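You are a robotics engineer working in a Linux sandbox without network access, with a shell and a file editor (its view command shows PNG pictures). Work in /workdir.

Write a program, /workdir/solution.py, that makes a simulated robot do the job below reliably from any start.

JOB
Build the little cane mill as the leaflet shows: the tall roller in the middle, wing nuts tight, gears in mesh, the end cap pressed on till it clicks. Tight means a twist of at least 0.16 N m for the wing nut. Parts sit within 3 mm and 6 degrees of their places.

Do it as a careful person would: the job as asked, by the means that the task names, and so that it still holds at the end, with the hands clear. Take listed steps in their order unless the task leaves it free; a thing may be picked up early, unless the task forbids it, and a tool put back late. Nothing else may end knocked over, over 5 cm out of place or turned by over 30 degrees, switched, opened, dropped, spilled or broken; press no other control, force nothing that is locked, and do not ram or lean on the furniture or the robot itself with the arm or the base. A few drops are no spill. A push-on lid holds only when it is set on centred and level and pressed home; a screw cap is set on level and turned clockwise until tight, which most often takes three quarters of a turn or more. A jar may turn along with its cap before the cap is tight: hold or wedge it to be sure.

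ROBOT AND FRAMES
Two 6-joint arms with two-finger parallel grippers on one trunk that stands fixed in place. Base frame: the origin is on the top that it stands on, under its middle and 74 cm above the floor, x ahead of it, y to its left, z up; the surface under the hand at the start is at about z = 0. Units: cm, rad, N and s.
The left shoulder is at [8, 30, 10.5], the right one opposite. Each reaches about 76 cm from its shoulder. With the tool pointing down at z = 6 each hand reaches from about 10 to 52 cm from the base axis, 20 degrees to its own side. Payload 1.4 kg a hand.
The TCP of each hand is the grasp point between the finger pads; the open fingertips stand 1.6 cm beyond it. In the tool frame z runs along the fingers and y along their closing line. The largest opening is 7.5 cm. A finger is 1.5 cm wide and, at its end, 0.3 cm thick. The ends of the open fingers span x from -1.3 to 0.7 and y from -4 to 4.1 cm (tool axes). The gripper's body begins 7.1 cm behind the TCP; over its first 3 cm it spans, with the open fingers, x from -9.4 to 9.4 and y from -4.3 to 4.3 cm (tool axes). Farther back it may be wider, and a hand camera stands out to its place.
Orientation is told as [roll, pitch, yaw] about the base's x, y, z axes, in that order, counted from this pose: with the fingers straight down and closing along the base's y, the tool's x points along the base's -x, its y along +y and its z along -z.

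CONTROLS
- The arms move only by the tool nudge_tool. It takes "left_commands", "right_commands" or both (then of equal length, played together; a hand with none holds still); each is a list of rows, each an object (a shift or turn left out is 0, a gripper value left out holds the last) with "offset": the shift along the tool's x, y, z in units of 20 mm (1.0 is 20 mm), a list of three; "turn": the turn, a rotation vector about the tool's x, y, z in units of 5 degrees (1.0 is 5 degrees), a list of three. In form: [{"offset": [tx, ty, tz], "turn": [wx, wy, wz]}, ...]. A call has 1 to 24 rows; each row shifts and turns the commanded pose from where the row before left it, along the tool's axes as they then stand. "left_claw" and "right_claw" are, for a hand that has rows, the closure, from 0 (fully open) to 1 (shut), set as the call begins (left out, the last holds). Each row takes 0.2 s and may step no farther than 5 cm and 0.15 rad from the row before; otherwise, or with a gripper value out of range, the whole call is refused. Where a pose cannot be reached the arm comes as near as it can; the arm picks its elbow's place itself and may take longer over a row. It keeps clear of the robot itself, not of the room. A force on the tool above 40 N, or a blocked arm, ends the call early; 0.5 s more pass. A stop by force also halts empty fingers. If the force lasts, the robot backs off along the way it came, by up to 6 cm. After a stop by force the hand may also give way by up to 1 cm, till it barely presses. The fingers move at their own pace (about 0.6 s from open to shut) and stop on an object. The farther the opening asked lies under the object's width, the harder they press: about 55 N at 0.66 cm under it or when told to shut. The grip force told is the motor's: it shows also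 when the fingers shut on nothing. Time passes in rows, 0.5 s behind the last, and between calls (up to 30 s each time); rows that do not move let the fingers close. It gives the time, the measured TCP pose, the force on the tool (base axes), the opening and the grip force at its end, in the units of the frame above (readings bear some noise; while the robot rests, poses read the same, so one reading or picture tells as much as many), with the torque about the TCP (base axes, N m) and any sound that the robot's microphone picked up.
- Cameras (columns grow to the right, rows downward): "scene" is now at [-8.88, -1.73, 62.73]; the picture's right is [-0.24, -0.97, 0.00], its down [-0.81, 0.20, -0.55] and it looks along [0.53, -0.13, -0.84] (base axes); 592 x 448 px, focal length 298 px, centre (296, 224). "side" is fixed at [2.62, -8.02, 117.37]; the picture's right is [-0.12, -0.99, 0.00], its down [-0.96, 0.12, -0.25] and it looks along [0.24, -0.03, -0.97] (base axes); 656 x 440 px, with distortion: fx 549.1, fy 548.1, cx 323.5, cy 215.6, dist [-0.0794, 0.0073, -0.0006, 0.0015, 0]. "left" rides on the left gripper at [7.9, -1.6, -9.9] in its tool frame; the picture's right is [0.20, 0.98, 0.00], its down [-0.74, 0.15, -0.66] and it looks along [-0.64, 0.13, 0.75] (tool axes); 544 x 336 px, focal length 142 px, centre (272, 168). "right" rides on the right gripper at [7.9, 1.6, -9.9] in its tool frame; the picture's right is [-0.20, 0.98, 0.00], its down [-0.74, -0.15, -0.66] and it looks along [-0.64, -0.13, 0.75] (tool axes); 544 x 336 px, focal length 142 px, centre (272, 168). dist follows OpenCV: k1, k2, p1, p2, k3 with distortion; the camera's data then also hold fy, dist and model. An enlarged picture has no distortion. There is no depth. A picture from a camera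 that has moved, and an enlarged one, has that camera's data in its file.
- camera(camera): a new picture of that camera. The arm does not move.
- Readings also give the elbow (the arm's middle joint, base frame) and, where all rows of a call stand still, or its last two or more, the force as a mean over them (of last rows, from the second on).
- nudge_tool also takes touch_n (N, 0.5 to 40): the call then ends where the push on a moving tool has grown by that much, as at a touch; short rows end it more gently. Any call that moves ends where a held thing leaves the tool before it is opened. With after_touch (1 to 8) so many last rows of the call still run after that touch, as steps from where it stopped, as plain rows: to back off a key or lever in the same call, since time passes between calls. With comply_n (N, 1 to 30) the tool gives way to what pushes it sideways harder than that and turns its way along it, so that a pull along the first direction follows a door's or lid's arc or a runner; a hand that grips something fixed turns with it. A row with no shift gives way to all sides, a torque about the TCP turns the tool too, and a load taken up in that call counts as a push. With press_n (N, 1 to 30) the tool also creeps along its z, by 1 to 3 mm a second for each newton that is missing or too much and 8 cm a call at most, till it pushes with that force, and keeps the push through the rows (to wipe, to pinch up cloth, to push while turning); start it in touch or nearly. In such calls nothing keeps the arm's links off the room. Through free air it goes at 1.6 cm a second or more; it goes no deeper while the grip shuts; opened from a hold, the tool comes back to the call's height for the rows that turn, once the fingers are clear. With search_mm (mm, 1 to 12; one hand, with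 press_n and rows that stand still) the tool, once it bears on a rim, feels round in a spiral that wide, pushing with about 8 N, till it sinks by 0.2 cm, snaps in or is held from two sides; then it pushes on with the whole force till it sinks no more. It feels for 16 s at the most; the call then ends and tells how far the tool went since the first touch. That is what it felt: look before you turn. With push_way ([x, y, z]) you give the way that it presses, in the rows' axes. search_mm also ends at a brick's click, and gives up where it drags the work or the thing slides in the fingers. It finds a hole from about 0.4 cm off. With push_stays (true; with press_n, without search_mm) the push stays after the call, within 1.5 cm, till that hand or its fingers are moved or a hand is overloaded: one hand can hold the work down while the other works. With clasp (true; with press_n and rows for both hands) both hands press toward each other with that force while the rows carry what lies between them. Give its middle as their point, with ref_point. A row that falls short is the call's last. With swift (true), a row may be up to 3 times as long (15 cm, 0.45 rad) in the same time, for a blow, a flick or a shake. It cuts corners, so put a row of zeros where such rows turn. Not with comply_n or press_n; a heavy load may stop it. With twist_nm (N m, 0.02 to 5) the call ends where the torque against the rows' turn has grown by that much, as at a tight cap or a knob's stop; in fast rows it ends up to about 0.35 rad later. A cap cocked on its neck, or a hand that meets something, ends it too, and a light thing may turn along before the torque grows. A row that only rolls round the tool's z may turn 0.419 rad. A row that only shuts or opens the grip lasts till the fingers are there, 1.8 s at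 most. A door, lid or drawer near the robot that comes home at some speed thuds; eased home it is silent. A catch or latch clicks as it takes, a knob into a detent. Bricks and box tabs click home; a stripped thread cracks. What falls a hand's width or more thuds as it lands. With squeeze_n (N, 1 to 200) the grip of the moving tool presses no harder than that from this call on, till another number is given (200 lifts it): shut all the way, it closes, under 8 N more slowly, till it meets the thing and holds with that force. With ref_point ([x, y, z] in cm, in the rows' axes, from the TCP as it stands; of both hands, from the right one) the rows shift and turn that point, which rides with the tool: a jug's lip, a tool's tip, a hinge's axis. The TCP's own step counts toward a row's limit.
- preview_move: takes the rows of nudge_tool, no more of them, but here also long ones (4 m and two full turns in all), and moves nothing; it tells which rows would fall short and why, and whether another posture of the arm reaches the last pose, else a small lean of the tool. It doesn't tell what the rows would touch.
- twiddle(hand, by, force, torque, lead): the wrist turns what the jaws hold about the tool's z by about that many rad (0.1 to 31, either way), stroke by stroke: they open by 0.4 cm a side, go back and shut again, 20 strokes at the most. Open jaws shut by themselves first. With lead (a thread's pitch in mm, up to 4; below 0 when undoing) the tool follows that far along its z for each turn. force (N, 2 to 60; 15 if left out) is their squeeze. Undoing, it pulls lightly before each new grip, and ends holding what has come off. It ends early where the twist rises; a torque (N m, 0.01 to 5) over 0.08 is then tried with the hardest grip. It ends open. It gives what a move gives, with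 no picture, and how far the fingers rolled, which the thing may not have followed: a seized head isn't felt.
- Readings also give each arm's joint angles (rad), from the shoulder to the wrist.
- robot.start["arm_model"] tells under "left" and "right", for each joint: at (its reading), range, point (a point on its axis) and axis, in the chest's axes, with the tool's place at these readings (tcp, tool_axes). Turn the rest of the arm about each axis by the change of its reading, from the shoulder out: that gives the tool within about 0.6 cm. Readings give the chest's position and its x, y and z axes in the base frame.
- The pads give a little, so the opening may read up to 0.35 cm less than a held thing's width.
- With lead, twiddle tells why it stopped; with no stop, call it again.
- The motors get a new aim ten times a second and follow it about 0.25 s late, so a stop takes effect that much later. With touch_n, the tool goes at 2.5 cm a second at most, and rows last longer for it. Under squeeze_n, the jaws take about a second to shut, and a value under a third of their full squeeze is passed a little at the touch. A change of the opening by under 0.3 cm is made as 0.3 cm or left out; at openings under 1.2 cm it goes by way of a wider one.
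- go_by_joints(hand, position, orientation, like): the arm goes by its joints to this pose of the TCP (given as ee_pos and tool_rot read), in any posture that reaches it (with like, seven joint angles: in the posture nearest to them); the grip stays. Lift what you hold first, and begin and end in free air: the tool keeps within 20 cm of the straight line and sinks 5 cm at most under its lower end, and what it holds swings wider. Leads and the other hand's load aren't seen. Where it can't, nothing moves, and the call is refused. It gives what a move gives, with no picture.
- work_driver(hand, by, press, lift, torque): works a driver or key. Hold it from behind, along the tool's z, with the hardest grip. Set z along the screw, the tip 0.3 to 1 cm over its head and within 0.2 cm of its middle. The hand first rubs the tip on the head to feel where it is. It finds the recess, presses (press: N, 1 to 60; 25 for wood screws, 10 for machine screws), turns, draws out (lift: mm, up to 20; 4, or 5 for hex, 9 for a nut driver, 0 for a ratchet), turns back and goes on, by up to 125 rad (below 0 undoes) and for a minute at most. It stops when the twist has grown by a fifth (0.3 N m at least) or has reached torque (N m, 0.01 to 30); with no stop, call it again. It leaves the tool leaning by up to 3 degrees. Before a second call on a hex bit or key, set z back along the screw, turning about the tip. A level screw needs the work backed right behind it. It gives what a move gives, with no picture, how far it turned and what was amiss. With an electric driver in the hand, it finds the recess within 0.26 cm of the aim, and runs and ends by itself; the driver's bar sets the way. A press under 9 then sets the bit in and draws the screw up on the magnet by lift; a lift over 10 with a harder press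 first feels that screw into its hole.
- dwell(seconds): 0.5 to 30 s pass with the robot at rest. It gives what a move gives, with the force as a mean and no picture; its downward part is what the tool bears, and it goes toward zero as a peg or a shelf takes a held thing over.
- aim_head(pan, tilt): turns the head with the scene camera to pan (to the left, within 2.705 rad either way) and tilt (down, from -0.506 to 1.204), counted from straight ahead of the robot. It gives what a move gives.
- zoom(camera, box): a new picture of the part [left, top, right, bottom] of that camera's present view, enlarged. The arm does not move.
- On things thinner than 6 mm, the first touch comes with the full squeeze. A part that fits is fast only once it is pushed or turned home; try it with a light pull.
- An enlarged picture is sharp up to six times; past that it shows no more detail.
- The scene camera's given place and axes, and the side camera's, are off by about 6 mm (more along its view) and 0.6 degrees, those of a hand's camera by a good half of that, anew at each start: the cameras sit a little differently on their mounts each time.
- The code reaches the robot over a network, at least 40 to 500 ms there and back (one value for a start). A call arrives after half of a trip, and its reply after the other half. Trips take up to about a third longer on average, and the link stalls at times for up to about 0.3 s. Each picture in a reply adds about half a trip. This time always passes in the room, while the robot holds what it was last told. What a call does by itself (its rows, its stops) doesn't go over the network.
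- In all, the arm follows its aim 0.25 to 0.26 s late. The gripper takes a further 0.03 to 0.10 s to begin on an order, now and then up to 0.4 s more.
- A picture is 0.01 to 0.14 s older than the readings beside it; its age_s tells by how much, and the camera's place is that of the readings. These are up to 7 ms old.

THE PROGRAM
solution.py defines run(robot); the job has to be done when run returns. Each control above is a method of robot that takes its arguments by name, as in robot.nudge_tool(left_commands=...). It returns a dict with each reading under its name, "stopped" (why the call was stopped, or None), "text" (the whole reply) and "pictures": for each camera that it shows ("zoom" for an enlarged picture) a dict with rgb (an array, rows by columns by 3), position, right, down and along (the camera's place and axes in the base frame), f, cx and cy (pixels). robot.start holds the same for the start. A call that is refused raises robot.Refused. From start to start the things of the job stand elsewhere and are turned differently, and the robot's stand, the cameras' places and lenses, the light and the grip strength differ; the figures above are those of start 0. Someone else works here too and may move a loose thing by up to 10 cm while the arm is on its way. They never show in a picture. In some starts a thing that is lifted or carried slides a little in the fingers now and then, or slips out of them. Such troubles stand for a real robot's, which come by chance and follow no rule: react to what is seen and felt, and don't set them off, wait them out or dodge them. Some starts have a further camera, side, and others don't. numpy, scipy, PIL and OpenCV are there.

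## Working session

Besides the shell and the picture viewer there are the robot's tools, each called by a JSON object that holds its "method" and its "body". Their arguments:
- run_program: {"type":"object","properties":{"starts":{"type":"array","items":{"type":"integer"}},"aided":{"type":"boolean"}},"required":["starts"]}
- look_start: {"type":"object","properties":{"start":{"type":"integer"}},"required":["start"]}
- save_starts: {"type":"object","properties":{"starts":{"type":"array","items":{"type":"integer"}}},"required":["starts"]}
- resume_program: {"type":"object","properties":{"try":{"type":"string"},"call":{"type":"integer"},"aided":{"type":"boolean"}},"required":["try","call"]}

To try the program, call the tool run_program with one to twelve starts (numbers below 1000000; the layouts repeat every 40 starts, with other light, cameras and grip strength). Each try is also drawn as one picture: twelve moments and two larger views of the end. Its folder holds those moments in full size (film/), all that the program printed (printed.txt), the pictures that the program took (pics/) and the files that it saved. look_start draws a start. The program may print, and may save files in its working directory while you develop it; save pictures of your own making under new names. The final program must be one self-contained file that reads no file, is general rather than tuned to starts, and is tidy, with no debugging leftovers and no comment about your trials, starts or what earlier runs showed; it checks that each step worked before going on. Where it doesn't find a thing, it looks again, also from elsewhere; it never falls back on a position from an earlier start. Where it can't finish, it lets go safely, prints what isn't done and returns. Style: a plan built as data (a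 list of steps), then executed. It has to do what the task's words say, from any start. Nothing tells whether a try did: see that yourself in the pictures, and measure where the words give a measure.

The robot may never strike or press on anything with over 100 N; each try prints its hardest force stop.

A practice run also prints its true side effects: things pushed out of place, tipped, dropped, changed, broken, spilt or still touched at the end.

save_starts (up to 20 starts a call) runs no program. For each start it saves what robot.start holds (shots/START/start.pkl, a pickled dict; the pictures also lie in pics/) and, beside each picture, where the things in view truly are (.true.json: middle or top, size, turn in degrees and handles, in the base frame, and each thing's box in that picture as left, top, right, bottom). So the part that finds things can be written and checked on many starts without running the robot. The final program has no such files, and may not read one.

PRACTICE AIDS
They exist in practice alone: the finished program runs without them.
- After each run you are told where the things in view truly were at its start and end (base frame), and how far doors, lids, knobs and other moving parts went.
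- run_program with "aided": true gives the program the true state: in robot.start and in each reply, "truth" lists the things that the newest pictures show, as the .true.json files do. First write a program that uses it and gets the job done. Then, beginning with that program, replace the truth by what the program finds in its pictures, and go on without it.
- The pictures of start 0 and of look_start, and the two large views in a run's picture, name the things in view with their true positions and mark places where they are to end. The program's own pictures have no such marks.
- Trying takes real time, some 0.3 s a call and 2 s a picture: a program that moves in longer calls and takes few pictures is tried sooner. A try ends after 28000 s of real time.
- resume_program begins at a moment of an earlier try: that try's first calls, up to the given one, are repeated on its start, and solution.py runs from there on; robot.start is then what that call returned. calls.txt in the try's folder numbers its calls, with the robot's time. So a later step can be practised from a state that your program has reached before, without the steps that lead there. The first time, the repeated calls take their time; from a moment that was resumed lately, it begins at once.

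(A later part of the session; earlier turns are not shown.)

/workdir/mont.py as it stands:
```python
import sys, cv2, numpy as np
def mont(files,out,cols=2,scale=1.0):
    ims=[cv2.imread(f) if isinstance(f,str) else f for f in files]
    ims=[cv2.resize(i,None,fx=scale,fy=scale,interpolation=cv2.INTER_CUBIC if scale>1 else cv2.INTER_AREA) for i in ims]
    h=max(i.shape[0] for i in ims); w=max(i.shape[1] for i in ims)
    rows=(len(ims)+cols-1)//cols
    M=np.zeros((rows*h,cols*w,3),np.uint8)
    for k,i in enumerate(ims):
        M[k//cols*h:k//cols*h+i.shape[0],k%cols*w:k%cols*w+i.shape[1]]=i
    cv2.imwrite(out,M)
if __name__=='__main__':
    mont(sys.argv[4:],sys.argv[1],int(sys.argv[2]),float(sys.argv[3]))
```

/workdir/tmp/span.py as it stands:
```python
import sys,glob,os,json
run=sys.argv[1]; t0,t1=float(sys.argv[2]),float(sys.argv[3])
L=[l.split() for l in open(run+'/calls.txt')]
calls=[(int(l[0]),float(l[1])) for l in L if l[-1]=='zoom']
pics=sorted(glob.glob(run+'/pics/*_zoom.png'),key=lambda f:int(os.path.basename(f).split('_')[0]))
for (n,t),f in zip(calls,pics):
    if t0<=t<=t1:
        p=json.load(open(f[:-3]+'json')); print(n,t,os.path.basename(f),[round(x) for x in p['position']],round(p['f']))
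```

```bash
cd /workdir && sed -n 1,430p src/g_eyes.py
```

```text
# ---------------------------------------------------------------- telling the parts in pictures

HUES = {"red": (-16, 10), "wood": (-16, 33), "bronze": (12, 41), "yellow": (43, 85)}


def ramp(x, zero, one):
    return np.clip((x - zero) / (one - zero), 0, 1)


def grey_of(rgb):
    """The colour that grey things have in a picture."""
    pixels = rgb[::3, ::3, :3].reshape(-1, 3).astype(np.float32)
    dull = pixels[np.ptp(pixels, axis=1) < 0.4 * pixels.max(1)]
    return np.maximum(np.median(dull if len(dull) else pixels, 0), 20)


def colour_share(view, colour, vivid=0.4):
    """How much each pixel looks like that colour, from 0 to 1."""
    balanced = cv2.GaussianBlur(view.rgb.astype(np.float32), (0, 0), 0.8) / view.grey
    hue, vividness, light = cv2.split(cv2.cvtColor(balanced.astype(np.float32), cv2.COLOR_RGB2HSV))
    if colour == "black":
        return ramp(light, 0.8, 0.5) * ramp(vividness * light, 0.25, 0.15)
    hue, (low, high) = (hue + 60) % 360 - 60, HUES[colour]
    in_hue = ramp(hue, low - 4, low + 4) * ramp(hue, high + 4, high - 4)
    return ramp(vividness, vivid - 0.1, vivid + 0.1) * ramp(light, 0.08, 0.2) * in_hue


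def edge_field(view, blur, known, margin=2):
    """At each pixel, twice the angle of the edge there, as a vector as long as the edge is clear,
    and whether anything but the known solids may show there."""
    image = view.level(max(0.7, 0.4 * blur))
    gx, gy = (cv2.Sobel(image, cv2.CV_32F, dx, 1 - dx, scale=max(1.0, 0.4 * blur) / 8) for dx in (1, 0))
    xx, yy, xy = (cv2.transform(product, np.ones((1, 3))) for product in (gx * gx, gy * gy, gx * gy))
    power = xx + yy + (0.9 + 0.014 * image[..., 0]) ** 2
    shows = ~silhouette(view, known, 2) & ~silhouette(view, view.covers, margin)
    return cv2.GaussianBlur(np.dstack([xx - yy, 2 * xy, power]) * (shows / power)[..., None], (0, 0), blur)


def silhouette(view, solids, grow=0):
    mask = np.zeros(view.rgb.shape[:2], np.uint8)
    for shape, T in solids:
        M = inv(view.C) @ T
        for hull in shape.hulls:
            seen = apply(M, hull)
            if seen[:, 2].max() > 1:
                corners = np.clip(view.pixels(seen), -9000, 9000).round().astype(np.int32)
                cv2.fillConvexPoly(mask, cv2.convexHull(corners), 1)
    return (cv2.dilate(mask, np.ones((2 * grow + 1,) * 2, np.uint8)) if grow else mask) > 0


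def grid(area, pitch):
    x0, x1, y0, y1 = area
    return np.stack(np.meshgrid(np.arange(x0, x1, pitch), np.arange(y0, y1, pitch), indexing="ij"), -1)


def sample(image, uv):
    return cv2.remap(image.astype(np.float32, copy=False), uv.astype(np.float32), None, cv2.INTER_LINEAR)


def foot_guess(views):
    """The pose in the base frame at which the foot's outline has the most red in it and the least round it."""
    xy, around = grid((5, 66, -60, 50), 0.25), grid((-16, 16.1, -16, 16.1), 0.25)
    pts = np.dstack([xy, np.full(xy.shape[:2], 1.5 - TABLE)])
    red, tried = sum(sample(colour_share(view, "red", 0.25), view.project(pts)) for view in views), []
    for R in (rot(Z * turn * DEG) for turn in range(-90, 90, 2)):
        outside = (abs(around @ R[:2, :2]) - (6.1, 13.1)).max(-1)
        merit = cv2.filter2D(red, -1, np.select([outside < 0, outside < 1.5], [1.0, -1.0]))
        tried.append((merit.max(), pose([*xy.reshape(-1, 2)[merit.argmax()], -TABLE], R)))
    return max(tried, key=lambda pair: pair[0])[1]


def match(view, field, shape, T, offsets):
    """How well a shape's edges agree with an edge field at T moved by each offset, the share of them that may show,
    and their length."""
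    sighting = Sighting(view, shape, [T], most=90, pitch=0.25 * view.scale(T[:3, 3]))
    _, uv, normals, _ = sighting.trace(False)
    if len(uv) < 8:
        return np.zeros(len(offsets)), np.zeros(len(offsets)), 0.0
    middle = apply(T, shape.centre)
    uv, shifts = uv.astype(np.float32), (view.project(middle + offsets) - view.project(middle)).astype(np.float32)
    got = cv2.remap(field, shifts[:, :1] + uv[:, 0], shifts[:, 1:] + uv[:, 1], cv2.INTER_NEAREST)
    weights = np.zeros((len(uv), 3, 2), np.float32)
    weights[:, 0, 0], weights[:, 1, 0] = normals[:, 0] ** 2 - normals[:, 1] ** 2, 2 * normals.prod(1)
    weights[:, 2, 1] = 1
    return *(got.reshape(len(offsets), -1) @ weights.reshape(-1, 2) / len(uv)).T, sighting.length


def orientations(kind):
    """The ways in which a part may lie, in steps that shift its ends by a few mm."""
    step = min(0.5 / kind.shape.radius, 25 * DEG)

    def steps(span, size):
        return np.linspace(0, span, max(1, round(span / size)), endpoint=False)

    rolls = steps(2 * math.pi / kind.turns, min(step, 10 * DEG if kind is GEAR else 1)) if kind.turns < 24 else [0.0]
    tilted = [rot(Z * azimuth) @ rot(Y * tilt * DEG) @ rot(Z * (roll - azimuth)) for tilt in kind.tilts
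              for azimuth in steps(2 * math.pi * (tilt % 180 > 0), step / max(math.sin(tilt * DEG), 0.3))
              for roll in (rolls[:3] if kind is GEAR else rolls)]
    return tilted + [rot(Z * azimuth) @ rot(X * rest * DEG) @ rot(Z * sum(roll) * DEG)
                     for _, rest, *roll in kind.lays if rest not in kind.tilts for azimuth in steps(2 * math.pi, step)]


def guesses(kind, views, point, reach, known, count=5):
    """The poses near a point at which a part's edges agree with the views: the best few, and the best at each tilt."""
    fields = [edge_field(view, 0.09 * view.scale(point), known) for view in views]
    square = grid((-reach, reach + 0.01) * 2, 0.1 + 0.03 * reach).reshape(-1, 2)
    grids = [square[np.linalg.norm(square, axis=1) <= reach] @ view.C[:3, :2].T for view in views]
    found = []
    for R in orientations(kind):
        T = resting(kind, R, point)
        middle, merit = apply(T, kind.middle), 0.0
        A, b = np.diag([0.001, 0.001, 0.03]), np.zeros(3)
        sights = []
        for view, field, offsets in zip(views, fields, grids):
            agreement, _, length = match(view, field, kind.pattern, T, offsets)
            if agreement.max() > 0.12:
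                best = offsets[agreement.argmax()]
                ray = unit(middle + best - view.C[:3, 3])
                across = np.eye(3) - np.outer(ray, ray)
                A, b = A + across, b + across @ best
                merit += (agreement.max() - 0.12) * length
                sights.append((across, best, length))
        shift = np.linalg.solve(A, b)
        merit -= sum(0.1 * length * min(np.linalg.norm(across @ (shift - best)) / 0.3, 2) ** 2
                     for across, best, length in sights)
        found.append((merit, shifted(T, shift)))
    kept = []
    for _, T in sorted(found, key=lambda pair: -pair[0]):
        new_tilt = all(abs(T[2, 2] - other[2, 2]) > 0.01 for other in kept)
        if new_tilt or len(kept) < count and all(unlikeness(kind, T, other) > 0.4 for other in kept):
            kept.append(T)
    return kept


def unlikeness(kind, A, B):
    """By how much (cm) two poses of a part differ in the room that they take."""
    return float(kind.shape.distance(apply(inv(A) @ B, kind.skin)).max())


def evidence(kind, fit, T, others):
    """How much of the pictures a fitted part explains."""
    total = sum((support - 0.22) * s.length for support, s in zip(fit.support, fit.sightings))
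    if kind.colour in HUES or kind.colour == "black":
        for view in (s.view for s in fit.sightings):
            inside = silhouette(view, [(kind.shape, T)]) & ~silhouette(view, others + view.covers)
            share = colour_share(view, kind.colour)
            if kind is CRANK:
                handle = silhouette(view, [(HANDLE_SHAPE, T @ pose(13.3 * X))])
                share[handle] = colour_share(view, "wood")[handle]
            total += 1.5 * (share[inside] - 0.4).sum() / view.scale(T[:3, 3]) ** 2
    return total


def fit_part(kind, views, T, covers, shift=0.25, turn=None, scales=(1.0, 0.3, 0.0)):
    turn = min(8.0, 20.0 / kind.shape.radius) if turn is None else turn
    unknown = Unknown(T, shift, turn, about=apply(T, kind.middle))
    cameras = {view: [Unknown(view.C, 0.2, 0.001)] for view in views if view.camera in ARM_BASE and len(views) > 1}
    sightings = [Sighting(view, kind.shape, [unknown], cameras.get(view), covers, 300) for view in views]
    fit = Fit(sightings, sum(cameras.values(), [unknown]))
    return fit.run(scales), unknown.T


def identify(world, kinds, views, point, reach):
    """The part near a point that best explains the views, with the evidence for it and its fit.
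    The crank's bar and hub look the same from both sides, so it is tried turned over as well."""
    covers, known, tried = world.covers(), world.solids(fixtures=False), []
    rigid = known + [solid for solid in world.bystanders if solid[0] is LEAFLET_SHAPE]
    for kind in kinds:
        fits = [fit_part(kind, views, T, covers) for T in guesses(kind, views, point, reach, known)]
        if kind is CRANK:
            fits += [fit_part(kind, views, T @ pose(1.6 * Z, rot(X * math.pi)), covers) for _, T in fits]
        for fit, T in fits:
            skin = apply(T, kind.skin)
            amiss = max(-world.distance(skin, rigid).min(), world.distance(skin, world.solids()).min())
            tried.append((evidence(kind, fit, T, covers) - 15 * max(amiss - 0.4, 0), fit, Part(kind, T)))
    return max(tried, key=lambda entry: entry[0])


# ---------------------------------------------------------------- the cameras

AREA = (-28.0, 36.0, -56.0, 58.0)
SEARCHES = [[BRIDGE, CRANK], [BUSH, NUT], [CAP], [KING_ROLLER, SIDE_ROLLER], [GEAR], [SPACER]]


class Eyes:
    def __init__(self, link, world):
        self.link, self.world, self.lenses = link, world, link.robot.start["pictures"]
        self.fixes = {camera: np.eye(4) for camera in self.lenses if camera not in world.arms}
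        self.greys = {}

    def place(self, camera):
        if camera in self.fixes:
            return self.fixes[camera] @ camera_pose(self.lenses[camera])
        return self.world.arms[camera].camera_at(self.world.arms[camera].q)

    def shoot(self, camera, point, height):
        """An enlarged picture that spans about so many cm from top to bottom round a point."""
        lens, C = self.lenses[camera], self.place(camera)
        size, seen = np.array(lens["rgb"].shape[1::-1]), apply(inv(C), point)
        depth = max(seen[2], 1.0)
        flat = seen[:2] / depth
        k1, k2 = lens["dist"][:2] if lens.get("dist") is not None else (0.0, 0.0)
        middle = lens["f"] * flat * (1 + k1 * (flat @ flat) + k2 * (flat @ flat) ** 2) + (lens["cx"], lens["cy"])
        half = size / 2 * np.clip(height * lens["f"] / depth / size[1], 1 / 6, 0.98)
        middle = np.clip(middle, half, size - half)
        picture = self.link.call("zoom", camera=camera, box=[*(middle - half), *(middle + half)])["pictures"]["zoom"]
        if camera not in self.greys or height > 30:
            self.greys[camera] = grey_of(picture["rgb"])
        covers = [cover for arm in self.world.arms.values() for cover in arm.covers(camera != arm.side)]
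        return View(picture, C, camera, covers, self.greys[camera])

    def shoot_fixed(self, point, height):
        return [self.shoot(camera, point, height) for camera in self.fixes]

    def close_ups(self, arm):
        """A function that takes pictures of a point with this hand's camera and the fixed ones."""
        return lambda point, height: [self.shoot(arm.side, point, height)] + self.shoot_fixed(point, height)

    def find_mill(self):
        """Set the world frame on the mill's foot, and put the fixed cameras right by it. Returns whether it showed."""
        guess, mills = foot_guess(self.shoot_fixed(np.array([33.0, -10.0, 2.0]), 90.0)), {}
        for camera in self.fixes:
            tiles = [self.shoot(camera, apply(guess, (4, y, 2)), 47.0) for y in (36, -35, 0)]
            score, mill = max((self._fit_mill(tiles, guess, spread) for spread in (1, 1.7)), key=lambda pair: pair[0])
            say("foot", camera, "%.2f" % score, mill[:3, 3], guess[:3, 3], "%.1f %.1f" % (heading(mill[:3, 0]) / DEG, heading(guess[:3, 0]) / DEG))  # DEV
            if score > 0.28:
                mills[camera] = mill
        if mills:
            self.fixes = {camera: inv(mill) for camera, mill in mills.items()}
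            x, y, turn = np.mean([(*T[:2, 3], heading(T[:3, 0])) for T in mills.values()], 0)
            self.world.set_stand(inv(pose((x, y, -TABLE), rot(Z * turn))))
        return bool(mills)

    @staticmethod
    def _fit_mill(tiles, guess, spread):
        mill = Unknown(guess, 1.0 * spread, [0.8, 0.8, 1.5 * spread])
        sightings = [Sighting(view, shape, [mill], most=400) for view in tiles for shape in (FOOT_SHAPE, BOARD_SHAPE)]
        return Fit(sightings, [mill]).run((1.0, 0.5, 0.2, 0.05, 0.0)).score, mill.T

    def _follow_foot(self, views, spread):
        """Move the mill to where its foot shows. Returns how clearly it does."""
        world = self.world
        for doubt in (spread, 0.3):
            mill = Unknown(world.mill, [doubt, doubt, 0.01], [0.01, 0.01, 4 * doubt])
            sightings = [Sighting(view, FOOT_SHAPE, [mill], covers=world.solids(fixtures=False)) for view in views]
            fit = Fit(sightings, [mill]).run((1.0, 0.5, 0.2, 0.0, 0.0))
            far, turn = gap(mill.T, world.mill)
            say("mill %.2f" % fit.score, fit.counts, mill.T[:3, 3], "%.2f" % (heading(mill.T[:3, 0]) / DEG))  # DEV
            if far + 10 * turn < 0.2:
                break
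            world.move_mill(mill.T)
        return fit.score * (sum(fit.counts) > 150)

    def check_mill(self):
        """See whether the foot has shifted. Returns the topmost parts in it that don't show where they should."""
        world, before = self.world, self.world.mill
        views = self.shoot_fixed(before[:3, 3] + 4 * Z, 28.0)
        for spread in (0.3, 1.0, 2.5):
            if self._follow_foot(views, spread) > 0.35 + 0.03 * spread:
                break
            world.move_mill(before)
        topmost = [part for part in world.seated() if world.is_open(part.seat, part.kind, world.parts)]
        return [part for part in topmost if self.is_absent(part, views)]

    def is_absent(self, part, views):
        fit, T = fit_part(part.kind, views, part.T, self.world.covers([part]), 0.15, 2.0)
        if part.seat is None or fit.score < 0.35 and sum(fit.counts) > 60: say("   still", part.kind.name, "%.2f" % fit.score, fit.counts, apply(T, part.kind.middle) - part.middle)  # DEV
        return sum(fit.counts) > 60 and fit.score < 0.3

    def find_turn(self, part, shape, period):
        """See how a seated part is turned, by a shape on it that repeats after so many degrees."""
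        views, covers = self.shoot_fixed(apply(part.seat, shape.centre), 8.0), self.world.covers([part])
        tried = []
        for turn in range(-period // 2, period // 2, period // 6):
            place = Unknown(part.seat @ spin(turn * DEG), [0.1, 0.1, 0.04], [0.01, 0.01, period / 15])
            cameras = [Unknown(view.C, 0.05, 0.001) for view in views]
            sightings = [Sighting(view, shape, [place], [eye], covers, pitch=1.0) for view, eye in zip(views, cameras)]
            fit = Fit(sightings, [place] + cameras).run((1.0, 0.3, 0.0, 0.0))
            tried.append((fit.score, rotvec(inv(part.seat) @ place.T)[2], fit))
        score, turn, fit = max(tried, key=lambda entry: entry[0])
        part.T = part.seat = part.seat @ spin(turn)
        say("turn", part.kind.name, ["%.0f:%.2f" % (t[1] / DEG, t[0]) for t in tried], "-> %.1f" % (wrap(heading(part.T[:3, 0]), 60 * DEG) / DEG), fit.counts)  # DEV
        show("turn", fit)  # DEV
        return heading((inv(self.world.mill) @ part.T)[:3, 0])

    def check_parts(self):
        """Look again at the loose parts, and forget those that aren't where they were."""
        for part in self.world.loose():
            if self.is_absent(part, self.shoot_fixed(part.middle, 2 * part.kind.shape.radius + 6)):
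                self.world.lose(part)

    def tiles(self):
        middles = [np.array([x, y, 2.0]) for x in (-10.0, 14.0) for y in (37, -35, 1)]
        return [view for middle in middles for view in self.shoot_fixed(middle, 48.0)]

    def find_bystanders(self, tiles):
        """The leaflet and the cloth, which the arms keep clear of."""
        views = self.shoot_fixed(np.array([28.0, 0.0, 10.0]), 50.0)
        fits = []
        for x in (21.0, 24.0):
            stand = Unknown(pose((x, 0, TABLE)), [2.0, 3.0, 0.05], [0.1, 0.1, 4.0])
            sightings = [Sighting(view, LEAFLET_SHAPE, [stand]) for view in views]
            fit = Fit(sightings, [stand]).run((1.0, 0.5, 0.2, 0.05, 0.0))
            fits.append((fit.score, stand.T))
        score, T = max(fits, key=lambda pair: pair[0])
        self.world.bystanders.append((LEAFLET_SHAPE, T))
        xy = grid(np.add(AREA, (0, 10, 0, 0)), 0.5)
        yellow = self._cue(tiles, lambda view: colour_share(view, "yellow"), xy, 2.5, [])
        labels, count = ndimage.label(ndimage.binary_opening(yellow > 0.4, iterations=3))
        for patch in (xy[labels == label] for label in range(1, count + 1)):
            if len(patch) > 150:
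                centre = cv2.minEnclosingCircle(patch.astype(np.float32))[0]
                heap = heap_shape(0.5 + 0.5 * math.sqrt(len(patch) / math.pi))
                self.world.bystanders.append((heap, pose((*centre, TABLE))))
        return score

    def _cue(self, views, paint, xy, height, known):
        """What the views' paint shows at that height over each place, leaving out what is known."""
        pts = np.dstack([xy, ground(xy) + height])
        total, weight = 0.0, 1e-6
        for view in views:
            uv = view.project(pts)
            seen = view.inside(uv) & (sample(silhouette(view, view.covers, 12), uv) < 0.5)
            total = total + seen * sample(paint(view) * ~silhouette(view, known, 2), uv)
            weight = weight + seen
        return total / weight

    def _template_cue(self, views, kind, xy):
        """For each place, how well the best of a few poses of a part agrees with the views, and its height."""
        solids = self.world.solids()
        known = self.world.solids(fixtures=False) + [(FOOT_SHAPE, self.world.mill), (RIM_SHAPE, np.eye(4))]
        fields = [edge_field(view, 0.16 * view.scale(np.zeros(3)), known, 25) for view in views]
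        girth = kind.shape.half[0]
        best, heights = np.zeros(xy.shape[:2]), np.zeros(xy.shape[:2])
        turns = [np.eye(3)] + [rot(Z * azimuth * DEG) @ rot(Y * 90 * DEG) for azimuth in range(0, 180, 20)]
        for i, j in itertools.product(range(0, xy.shape[0], 40), range(0, xy.shape[1], 40)):
            patch, cells = xy[i:i + 40, j:j + 40], np.s_[i:i + 40, j:j + 40]
            centre = np.array([*patch.mean((0, 1)), 0.0])
            offsets = np.dstack([patch, ground(patch)]).reshape(-1, 3) - centre
            pairs = nearest_views(views, fields, centre)
            for R in turns if pairs else ():
                height = -((kind.skin - kind.middle) @ R[2]).min()
                T = pose(centre + Z * height - R @ kind.middle, R)
                matches = [match(view, field, kind.pattern, T, offsets)[:2] for view, field in pairs]
                agreement, share = np.transpose(matches, (1, 0, 2))
                each = agreement / np.sqrt(np.maximum(share, 0.3))
                core = apply(T, kind.middle + np.outer((-1, 1), Z) * (3.0 - girth))[:, None] + offsets
                fits = World.distance_to(core.reshape(-1, 3), solids).reshape(2, -1).min(0) > girth - 1.2
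                got = (fits * (each.mean(0) + each.max(0)) / 2).reshape(patch.shape[:2])
                heights[cells] = np.where(got > best[cells], height, heights[cells])
                best[cells] = np.maximum(got, best[cells])
        return best, heights

    def candidates(self, views, kind):
        """Points where the views seem to show such a part that isn't known yet, the likeliest first."""
        xy, height = grid(AREA, 0.3), 1.2
        if kind.colour in ("steel", "grey"):
            cue, height = self._template_cue(views, kind, xy)
            least = 0.15
        else:
            in_tray = kind.colour != "red" and any(part.kind.colour == kind.colour for part in self.world.lost)
            known = [solid for solid in self.world.solids() if not in_tray or solid[0] is not FOOT_SHAPE]
            known.append((RIM_SHAPE, np.eye(4)))
            blur, least = {"red": (4.0, 0.04), "black": (1.3, 0.4)}.get(kind.colour, (0.7, 0.06))
            cue = self._cue(views, lambda view: colour_share(view, kind.colour), xy, height, known)
            cue = ndimage.gaussian_filter(cue, blur / 0.3)
        peaks = (cue == ndimage.maximum_filter(cue, 11)) & (cue > least)
        pts = np.dstack([xy, ground(xy) + height])[peaks][np.argsort(-cue[peaks])]
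        return pts[self.world.distance(pts, self.world.solids()) > 0.4]

    def name_part(self, kinds, close_up, point, enough=9.0):
        """Look for a missing part at a point. One that is clearly there is known from now on; a hint is a lead."""
        size = max(kind.shape.radius for kind in kinds)
        views = close_up(point, 2 * size + 6)
        worth, fit, part = identify(self.world, self.world.missing(kinds), views, point, 1.2 + 0.25 * size)
        say("  ", point, part.kind.name, "score %.2f worth %.1f" % (fit.score, worth), part.middle, "%.0f" % (part.tilt / DEG), fit.counts)  # DEV
        seen_twice = sum(count > 30 for count in fit.counts) > 1
        if fit.score > (0.36 if seen_twice else 0.41) and worth > enough or fit.score > 0.47 and worth > 5:
            self.world.add(part)
            return True
        if fit.score > 0.26 and worth > 4:
            self.world.leads.append((worth, part))
        return False

    def sort_rollers(self):
        """Of the loose rollers, the one that shows the most of a long shaft is the tall one."""
        world, readings = self.world, []
        rollers = world.loose(KING_ROLLER) + world.loose(SIDE_ROLLER)
        for roller in rollers if world.loose(KING_ROLLER) and len(rollers) == 3 else ():
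            views, covers = self.shoot_fixed(apply(roller.T, 7 * Z), 24.0), world.covers([roller])
            ends = [roller.T, roller.T @ pose(10.5 * Z, rot(X * math.pi))][:1 + (roller.tilt > 45 * DEG)]
            best = {}
            for kind in (KING_ROLLER, SIDE_ROLLER):
                fits = [fit_part(kind, views, T, covers, 0.15, 2.0) for T in ends]
                best[kind] = max(((evidence(kind, fit, T, covers), T) for fit, T in fits), key=lambda pair: pair[0])
            readings.append((best[KING_ROLLER][0] - best[SIDE_ROLLER][0], roller, best))
        for rank, (_, roller, best) in enumerate(sorted(readings, key=lambda reading: -reading[0])):
            say("sort", roller.kind.name, roller.middle, ["%.1f" % v[0] for v in best.values()])  # DEV
            roller.kind = SIDE_ROLLER if rank else KING_ROLLER
            roller.T = best[roller.kind][1]

    def survey(self, views, close_up):
        """Find the parts that aren't known yet; close_up(point, height) gives views of a point."""
        for kinds in SEARCHES:
            checked, points = [], None
            while self.world.missing(kinds) and len(checked) < 13:
                if points is None:
                    points = list(self.candidates(views, kinds[-1]))
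                points = [p for p in points if all(np.linalg.norm(p - q) > 1.5 for q in checked)]
                if not points:
                    break
                checked.append(points[0])
                if self.name_part(kinds, close_up, points[0]):
                    points = None


def nearest_views(views, fields, point):
    """For each camera, the view that has the point nearest to its middle, with its field."""
    best = {}
    for view, field in zip(views, fields):
        off = np.abs(view.project(np.array(point)) / view.size - 0.5).max()
        if off < best.get(view.camera, (0.55,))[0]:
            best[view.camera] = (off, view, field)
    return [entry[1:] for entry in best.values()]
```

```bash
cd /workdir && python3 tmp/span.py runs/065_start411 1500 1900; awk '$2>=1500 && $2<=1900' runs/065_start411/calls.txt | grep -v zoom | wc -l
```

```text
1028 1502.4 1087_zoom.png [33, -43, 19] 725
1029 1502.7 1088_zoom.png [-9, -2, 63] 1495
1030 1503.0 1089_zoom.png [-12, 4, 142] 3286
1039 1514.0 1098_zoom.png [35, -43, 17] 598
1040 1514.4 1099_zoom.png [-9, -2, 63] 1495
1041 1514.7 1100_zoom.png [-12, 4, 142] 3281
1045 1524.9 1104_zoom.png [-9, -2, 63] 1143
1046 1525.2 1105_zoom.png [-12, 4, 142] 2282
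1047 1525.7 1106_zoom.png [-9, -2, 63] 1496
1048 1526.0 1107_zoom.png [-12, 4, 142] 2831
1049 1526.4 1108_zoom.png [-9, -2, 63] 1495
1050 1526.7 1109_zoom.png [-12, 4, 142] 3288
1051 1527.0 1110_zoom.png [-9, -2, 63] 1495
1052 1527.3 1111_zoom.png [-12, 4, 142] 3248
1053 1527.9 1112_zoom.png [-9, -2, 63] 1495
1054 1528.2 1113_zoom.png [-12, 4, 142] 3306
1055 1528.5 1114_zoom.png [-9, -2, 63] 1495
1056 1528.8 1115_zoom.png [-12, 4, 142] 3306
1057 1529.1 1116_zoom.png [-9, -2, 63] 590
1058 1529.4 1117_zoom.png [-12, 4, 142] 1263
1059 1529.7 1118_zoom.png [-9, -2, 63] 674
1060 1530.0 1119_zoom.png [-12, 4, 142] 1329
1061 1530.3 1120_zoom.png [-9, -2, 63] 632
1062 1530.6 1121_zoom.png [-12, 4, 142] 1316
1063 1530.9 1122_zoom.png [-9, -2, 63] 709
1064 1531.2 1123_zoom.png [-12, 4, 142] 1320
1065 1531.5 1124_zoom.png [-9, -2, 63] 792
1066 1531.8 1125_zoom.png [-12, 4, 142] 1390
1067 1532.0 1126_zoom.png [-9, -2, 63] 751
1068 1532.3 1127_zoom.png [-12, 4, 142] 1373
1069 1532.8 1128_zoom.png [-9, -2, 63] 1495
1070 1533.2 1129_zoom.png [-12, 4, 142] 3293
1073 1568.9 1132_zoom.png [18, -32, 13] 762
1074 1569.2 1133_zoom.png [-9, -2, 63] 1496
1075 1569.5 1134_zoom.png [-12, 4, 142] 3298
1082 1578.6 1141_zoom.png [20, -33, 12] 629
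1083 1578.9 1142_zoom.png [-9, -2, 63] 1495
1084 1579.2 1143_zoom.png [-12, 4, 142] 3293
1087 1590.0 1147_zoom.png [26, 5, 19] 626
1088 1590.3 1148_zoom.png [-9, -2, 63] 1495
1089 1590.6 1149_zoom.png [-12, 4, 142] 3304
1096 1598.8 1156_zoom.png [23, 5, 20] 594
1097 1599.1 1157_zoom.png [-9, -2, 63] 1495
1098 1599.4 1158_zoom.png [-12, 4, 142] 3304
1101 1613.6 1161_zoom.png [-9, -2, 63] 1143
1102 1613.9 1162_zoom.png [-12, 4, 142] 2282
1103 1614.3 1163_zoom.png [-9, -2, 63] 1496
1104 1614.6 1164_zoom.png [-12, 4, 142] 2831
1105 1615.0 1165_zoom.png [-9, -2, 63] 1495
1106 1615.3 1166_zoom.png [-12, 4, 142] 3288
1107 1615.6 1167_zoom.png [-9, -2, 63] 1495
1108 1615.9 1168_zoom.png [-12, 4, 142] 3248
1109 1616.2 1169_zoom.png [-9, -2, 63] 1495
1110 1616.5 1170_zoom.png [-12, 4, 142] 3306
1111 1616.8 1171_zoom.png [-9, -2, 63] 1495
1112 1617.2 1172_zoom.png [-12, 4, 142] 3306
1113 1617.5 1173_zoom.png [-9, -2, 63] 590
1114 1617.8 1174_zoom.png [-12, 4, 142] 1263
1115 1618.1 1175_zoom.png [-9, -2, 63] 674
1116 1618.4 1176_zoom.png [-12, 4, 142] 1329
1117 1618.7 1177_zoom.png [-9, -2, 63] 632
1118 1619.0 1178_zoom.png [-12, 4, 142] 1316
1119 1619.3 1179_zoom.png [-9, -2, 63] 709
1120 1619.6 1180_zoom.png [-12, 4, 142] 1320
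1121 1619.9 1181_zoom.png [-9, -2, 63] 792
1122 1620.2 1182_zoom.png [-12, 4, 142] 1390
1123 1620.5 1183_zoom.png [-9, -2, 63] 751
1124 1620.8 1184_zoom.png [-12, 4, 142] 1373
1125 1621.2 1185_zoom.png [-9, -2, 63] 1496
1126 1621.5 1186_zoom.png [-12, 4, 142] 3301
1130 1638.2 1190_zoom.png [27, 16, 16] 694
1131 1638.5 1191_zoom.png [-9, -2, 63] 1496
1132 1638.8 1192_zoom.png [-12, 4, 142] 3301
1138 1649.1 1198_zoom.png [24, 18, 15] 490
1139 1649.4 1199_zoom.png [-9, -2, 63] 1495
1140 1649.7 1200_zoom.png [-12, 4, 142] 3301
1144 1663.0 1205_zoom.png [-9, -2, 63] 1143
1145 1663.3 1206_zoom.png [-12, 4, 142] 2282
1146 1663.7 1207_zoom.png [-9, -2, 63] 1496
1147 1664.0 1208_zoom.png [-12, 4, 142] 2831
1148 1664.4 1209_zoom.png [-9, -2, 63] 1495
1149 1664.7 1210_zoom.png [-12, 4, 142] 3288
1150 1665.0 1211_zoom.png [-9, -2, 63] 1495
1151 1665.4 1212_zoom.png [-12, 4, 142] 3248
1152 1665.7 1213_zoom.png [-9, -2, 63] 1495
1153 1666.0 1214_zoom.png [-12, 4, 142] 3306
1154 1666.4 1215_zoom.png [-9, -2, 63] 1495
1155 1666.7 1216_zoom.png [-12, 4, 142] 3306
1156 1667.0 1217_zoom.png [-9, -2, 63] 590
1157 1667.3 1218_zoom.png [-12, 4, 142] 1263
1158 1667.7 1219_zoom.png [-9, -2, 63] 674
1159 1668.0 1220_zoom.png [-12, 4, 142] 1329
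1160 1668.3 1221_zoom.png [-9, -2, 63] 632
1161 1668.6 1222_zoom.png [-12, 4, 142] 1316
1162 1668.9 1223_zoom.png [-9, -2, 63] 709
1163 1669.2 1224_zoom.png [-12, 4, 142] 1320
1164 1669.5 1225_zoom.png [-9, -2, 63] 792
1165 1669.8 1226_zoom.png [-12, 4, 142] 1390
1166 1670.1 1227_zoom.png [-9, -2, 63] 751
1167 1670.4 1228_zoom.png [-12, 4, 142] 1373
1168 1670.8 1229_zoom.png [-9, -2, 63] 1495
1169 1671.1 1230_zoom.png [-12, 4, 142] 3298
1173 1685.9 1234_zoom.png [15, 15, 16] 694
1174 1686.2 1235_zoom.png [-9, -2, 63] 1495
1175 1686.5 1236_zoom.png [-12, 4, 142] 3296
1181 1695.6 1242_zoom.png [14, 13, 16] 505
1182 1695.9 1243_zoom.png [-9, -2, 63] 1495
1183 1696.2 1244_zoom.png [-12, 4, 142] 3301
1186 1706.4 1247_zoom.png [-9, -2, 63] 1143
1187 1706.7 1248_zoom.png [-12, 4, 142] 2282
1188 1707.2 1249_zoom.png [-9, -2, 63] 1496
1189 1707.5 1250_zoom.png [-12, 4, 142] 2831
1190 1707.9 1251_zoom.png [-9, -2, 63] 1495
1191 1708.2 1252_zoom.png [-12, 4, 142] 3288
1192 1708.5 1253_zoom.png [-9, -2, 63] 1495
1193 1708.8 1254_zoom.png [-12, 4, 142] 3248
1194 1709.2 1255_zoom.png [-9, -2, 63] 1495
1195 1709.5 1256_zoom.png [-12, 4, 142] 3306
1196 1709.8 1257_zoom.png [-9, -2, 63] 1495
1197 1710.2 1258_zoom.png [-12, 4, 142] 3306
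1198 1710.5 1259_zoom.png [-9, -2, 63] 590
1199 1710.9 1260_zoom.png [-12, 4, 142] 1263
1200 1711.2 1261_zoom.png [-9, -2, 63] 674
1201 1711.5 1262_zoom.png [-12, 4, 142] 1329
1202 1711.9 1263_zoom.png [-9, -2, 63] 632
1203 1712.2 1264_zoom.png [-12, 4, 142] 1316
1204 1712.5 1265_zoom.png [-9, -2, 63] 709
1205 1712.8 1266_zoom.png [-12, 4, 142] 1320
1206 1713.1 1267_zoom.png [-9, -2, 63] 792
1207 1713.5 1268_zoom.png [-12, 4, 142] 1390
1208 1713.8 1269_zoom.png [-9, -2, 63] 751
1209 1714.1 1270_zoom.png [-12, 4, 142] 1373
1210 1714.5 1271_zoom.png [-9, -2, 63] 1495
1211 1714.8 1272_zoom.png [-12, 4, 142] 3298
1214 1725.6 1275_zoom.png [7, 10, 12] 660
1215 1725.9 1276_zoom.png [-9, -2, 63] 1495
1216 1726.2 1277_zoom.png [-12, 4, 142] 3301
1221 1735.6 1282_zoom.png [7, 5, 12] 475
1222 1735.9 1283_zoom.png [-9, -2, 63] 1495
1223 1736.2 1284_zoom.png [-12, 4, 142] 3304
1229 1759.7 1291_zoom.png [27, 1, 15] 710
1230 1760.0 1292_zoom.png [-9, -2, 63] 1496
1231 1760.3 1293_zoom.png [-12, 4, 142] 3304
1236 1768.2 1298_zoom.png [27, 4, 15] 519
1237 1768.5 1299_zoom.png [-9, -2, 63] 1495
1238 1768.8 1300_zoom.png [-12, 4, 142] 3298
1243 1785.9 1305_zoom.png [-9, -2, 63] 1143
1244 1786.2 1306_zoom.png [-12, 4, 142] 2282
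1245 1786.7 1307_zoom.png [-9, -2, 63] 1496
1246 1787.0 1308_zoom.png [-12, 4, 142] 2831
1247 1787.3 1309_zoom.png [-9, -2, 63] 1495
1248 1787.6 1310_zoom.png [-12, 4, 142] 3288
1249 1788.0 1311_zoom.png [-9, -2, 63] 1495
1250 1788.2 1312_zoom.png [-12, 4, 142] 3248
1251 1788.6 1313_zoom.png [-9, -2, 63] 1495
1252 1788.9 1314_zoom.png [-12, 4, 142] 3306
1253 1789.3 1315_zoom.png [-9, -2, 63] 1495
1254 1789.6 1316_zoom.png [-12, 4, 142] 3306
1255 1789.9 1317_zoom.png [-9, -2, 63] 590
1256 1790.2 1318_zoom.png [-12, 4, 142] 1263
1257 1790.5 1319_zoom.png [-9, -2, 63] 674
1258 1790.8 1320_zoom.png [-12, 4, 142] 1329
1259 1791.2 1321_zoom.png [-9, -2, 63] 632
1260 1791.5 1322_zoom.png [-12, 4, 142] 1316
1261 1791.8 1323_zoom.png [-9, -2, 63] 709
1262 1792.1 1324_zoom.png [-12, 4, 142] 1320
1263 1792.4 1325_zoom.png [-9, -2, 63] 792
1264 1792.7 1326_zoom.png [-12, 4, 142] 1390
1265 1793.0 1327_zoom.png [-9, -2, 63] 751
1266 1793.3 1328_zoom.png [-12, 4, 142] 1373
1267 1793.8 1329_zoom.png [-9, -2, 63] 1495
1268 1794.1 1330_zoom.png [-12, 4, 142] 3298
1273 1808.5 1335_zoom.png [15, 13, 15] 636
1274 1808.8 1336_zoom.png [-9, -2, 63] 1495
1275 1809.0 1337_zoom.png [-12, 4, 142] 3304
1280 1818.3 1342_zoom.png [15, 18, 15] 456
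1281 1818.6 1343_zoom.png [-9, -2, 63] 1495
1282 1818.9 1344_zoom.png [-12, 4, 142] 3293
1284 1825.7 1346_zoom.png [15, 18, 15] 643
1285 1825.9 1347_zoom.png [-9, -2, 63] 1495
1286 1826.2 1348_zoom.png [-12, 4, 142] 3293
1291 1834.5 1353_zoom.png [15, 20, 15] 461
1292 1834.8 1354_zoom.png [-9, -2, 63] 1495
1293 1835.1 1355_zoom.png [-12, 4, 142] 3291
1295 1841.8 1357_zoom.png [15, 20, 15] 640
1296 1842.2 1358_zoom.png [-9, -2, 63] 1495
1297 1842.4 1359_zoom.png [-12, 4, 142] 3286
1303 1851.7 1366_zoom.png [15, 23, 15] 470
1304 1852.0 1367_zoom.png [-9, -2, 63] 1495
1305 1852.3 1368_zoom.png [-12, 4, 142] 3281
1307 1859.7 1370_zoom.png [15, 22, 15] 643
1308 1860.0 1371_zoom.png [-9, -2, 63] 1495
1309 1860.3 1372_zoom.png [-12, 4, 142] 3281
1315 1869.4 1378_zoom.png [15, 25, 15] 474
1316 1869.7 1379_zoom.png [-9, -2, 63] 1495
1317 1870.0 1380_zoom.png [-12, 4, 142] 3273
1319 1876.5 1382_zoom.png [15, 25, 15] 650
1320 1876.8 1383_zoom.png [-9, -2, 63] 1495
1321 1877.1 1384_zoom.png [-12, 4, 142] 3276
1326 1885.3 1389_zoom.png [15, 27, 15] 469
1327 1885.6 1390_zoom.png [-9, -2, 63] 1495
1328 1885.9 1391_zoom.png [-12, 4, 142] 3268
1330 1892.7 1393_zoom.png [15, 27, 15] 646
1331 1893.0 1394_zoom.png [-9, -2, 63] 1495
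1332 1893.2 1395_zoom.png [-12, 4, 142] 3273
104
```

```bash
cd /workdir && P=runs/065_start411/pics; L=""; for n in 1132 1141 1147 1156 1190 1198 1234 1242 1275 1282 1291 1298 1335 1342 1346 1353 1357 1366 1370 1378; do L="$L $P/${n}_zoom.png"; done; python3 mont.py tmp/m.png 5 0.6 $L; python3 tmp/span.py runs/065_start411 1900 2150 | awk '$6+0<40 && $6+0>0' | head -40
```

```text
1336 1900.7 1399_zoom.png [15, 30, 15] 467
1340 1907.7 1403_zoom.png [15, 30, 15] 643
1347 1916.5 1410_zoom.png [15, 32, 15] 470
1351 1923.7 1414_zoom.png [15, 32, 15] 649
1359 1933.3 1422_zoom.png [15, 34, 15] 470
1363 1940.3 1426_zoom.png [15, 34, 15] 647
1370 1950.5 1434_zoom.png [15, 40, 15] 468
1374 1957.7 1438_zoom.png [15, 39, 16] 642
1381 1966.7 1445_zoom.png [15, 42, 15] 466
1386 1982.0 1450_zoom.png [17, 29, 15] 692
1393 1992.1 1457_zoom.png [22, 29, 15] 502
1398 2025.8 1462_zoom.png [24, 37, 18] 737
1438 2058.2 1503_zoom.png [29, 26, 15] 726
1445 2067.1 1510_zoom.png [26, 26, 15] 524
1449 2074.5 1514_zoom.png [28, 26, 15] 726
1456 2083.4 1521_zoom.png [26, 26, 15] 524
1461 2117.1 1526_zoom.png [26, 23, 14] 760
1470 2126.7 1535_zoom.png [25, 24, 13] 630
1477 2142.8 1542_zoom.png [24, 8, 20] 621
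```

View /workdir/tmp/m.png

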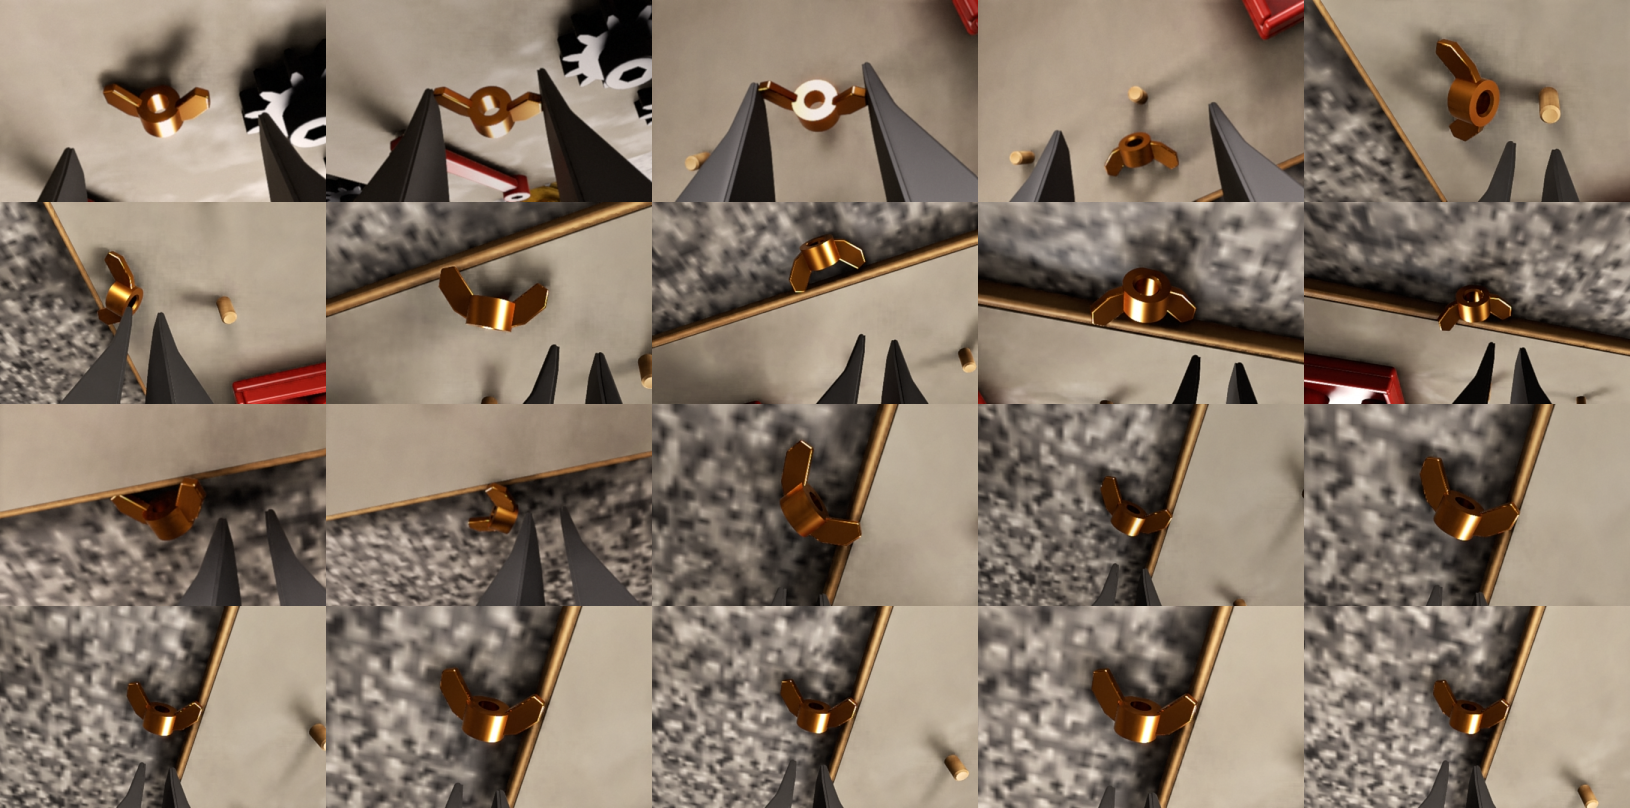

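```bash
cd /workdir && python3 build.py final && cmp solution.py /tmp/final_070.py && echo same && grep -n -E "say\(|show\(|checkpoint|open\(|pickle|DEV" solution.py | head; sed -n 1,30p solution.py
```

```text
2980 lines
unused: ['finger_shape', 'run'] ['__post_init__']
same
1295:    def is_open(self, seat, kind, parts):
1689:        topmost = [part for part in world.seated() if world.is_open(part.seat, part.kind, world.parts)]
2224:    def reopen(self, arm, opening):
2246:            self.reopen(arm, opening)
2939:            if not self.world.is_open(self.seat_of(step), step.kind, self.world.seated()):
import copy
import itertools
import math
import re
from contextlib import suppress
from dataclasses import astuple, dataclass
from functools import lru_cache

import cv2
import numpy as np
from scipy import ndimage, optimize, spatial
from scipy.spatial.transform import Rotation

# ---------------------------------------------------------------- rigid motions (cm, rad)

X, Y, Z = np.eye(3)
DEG = math.pi / 180
TOOL_DOWN = np.diag([-1.0, 1.0, -1.0])


def unit(v):
    v = np.asarray(v, float)
    return v / max(np.linalg.norm(v), 1e-12)


def cross(a, b):
    a, b = np.asarray(a, float), np.asarray(b, float)
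    return a[..., [1, 2, 0]] * b[..., [2, 0, 1]] - a[..., [2, 0, 1]] * b[..., [1, 2, 0]]
```

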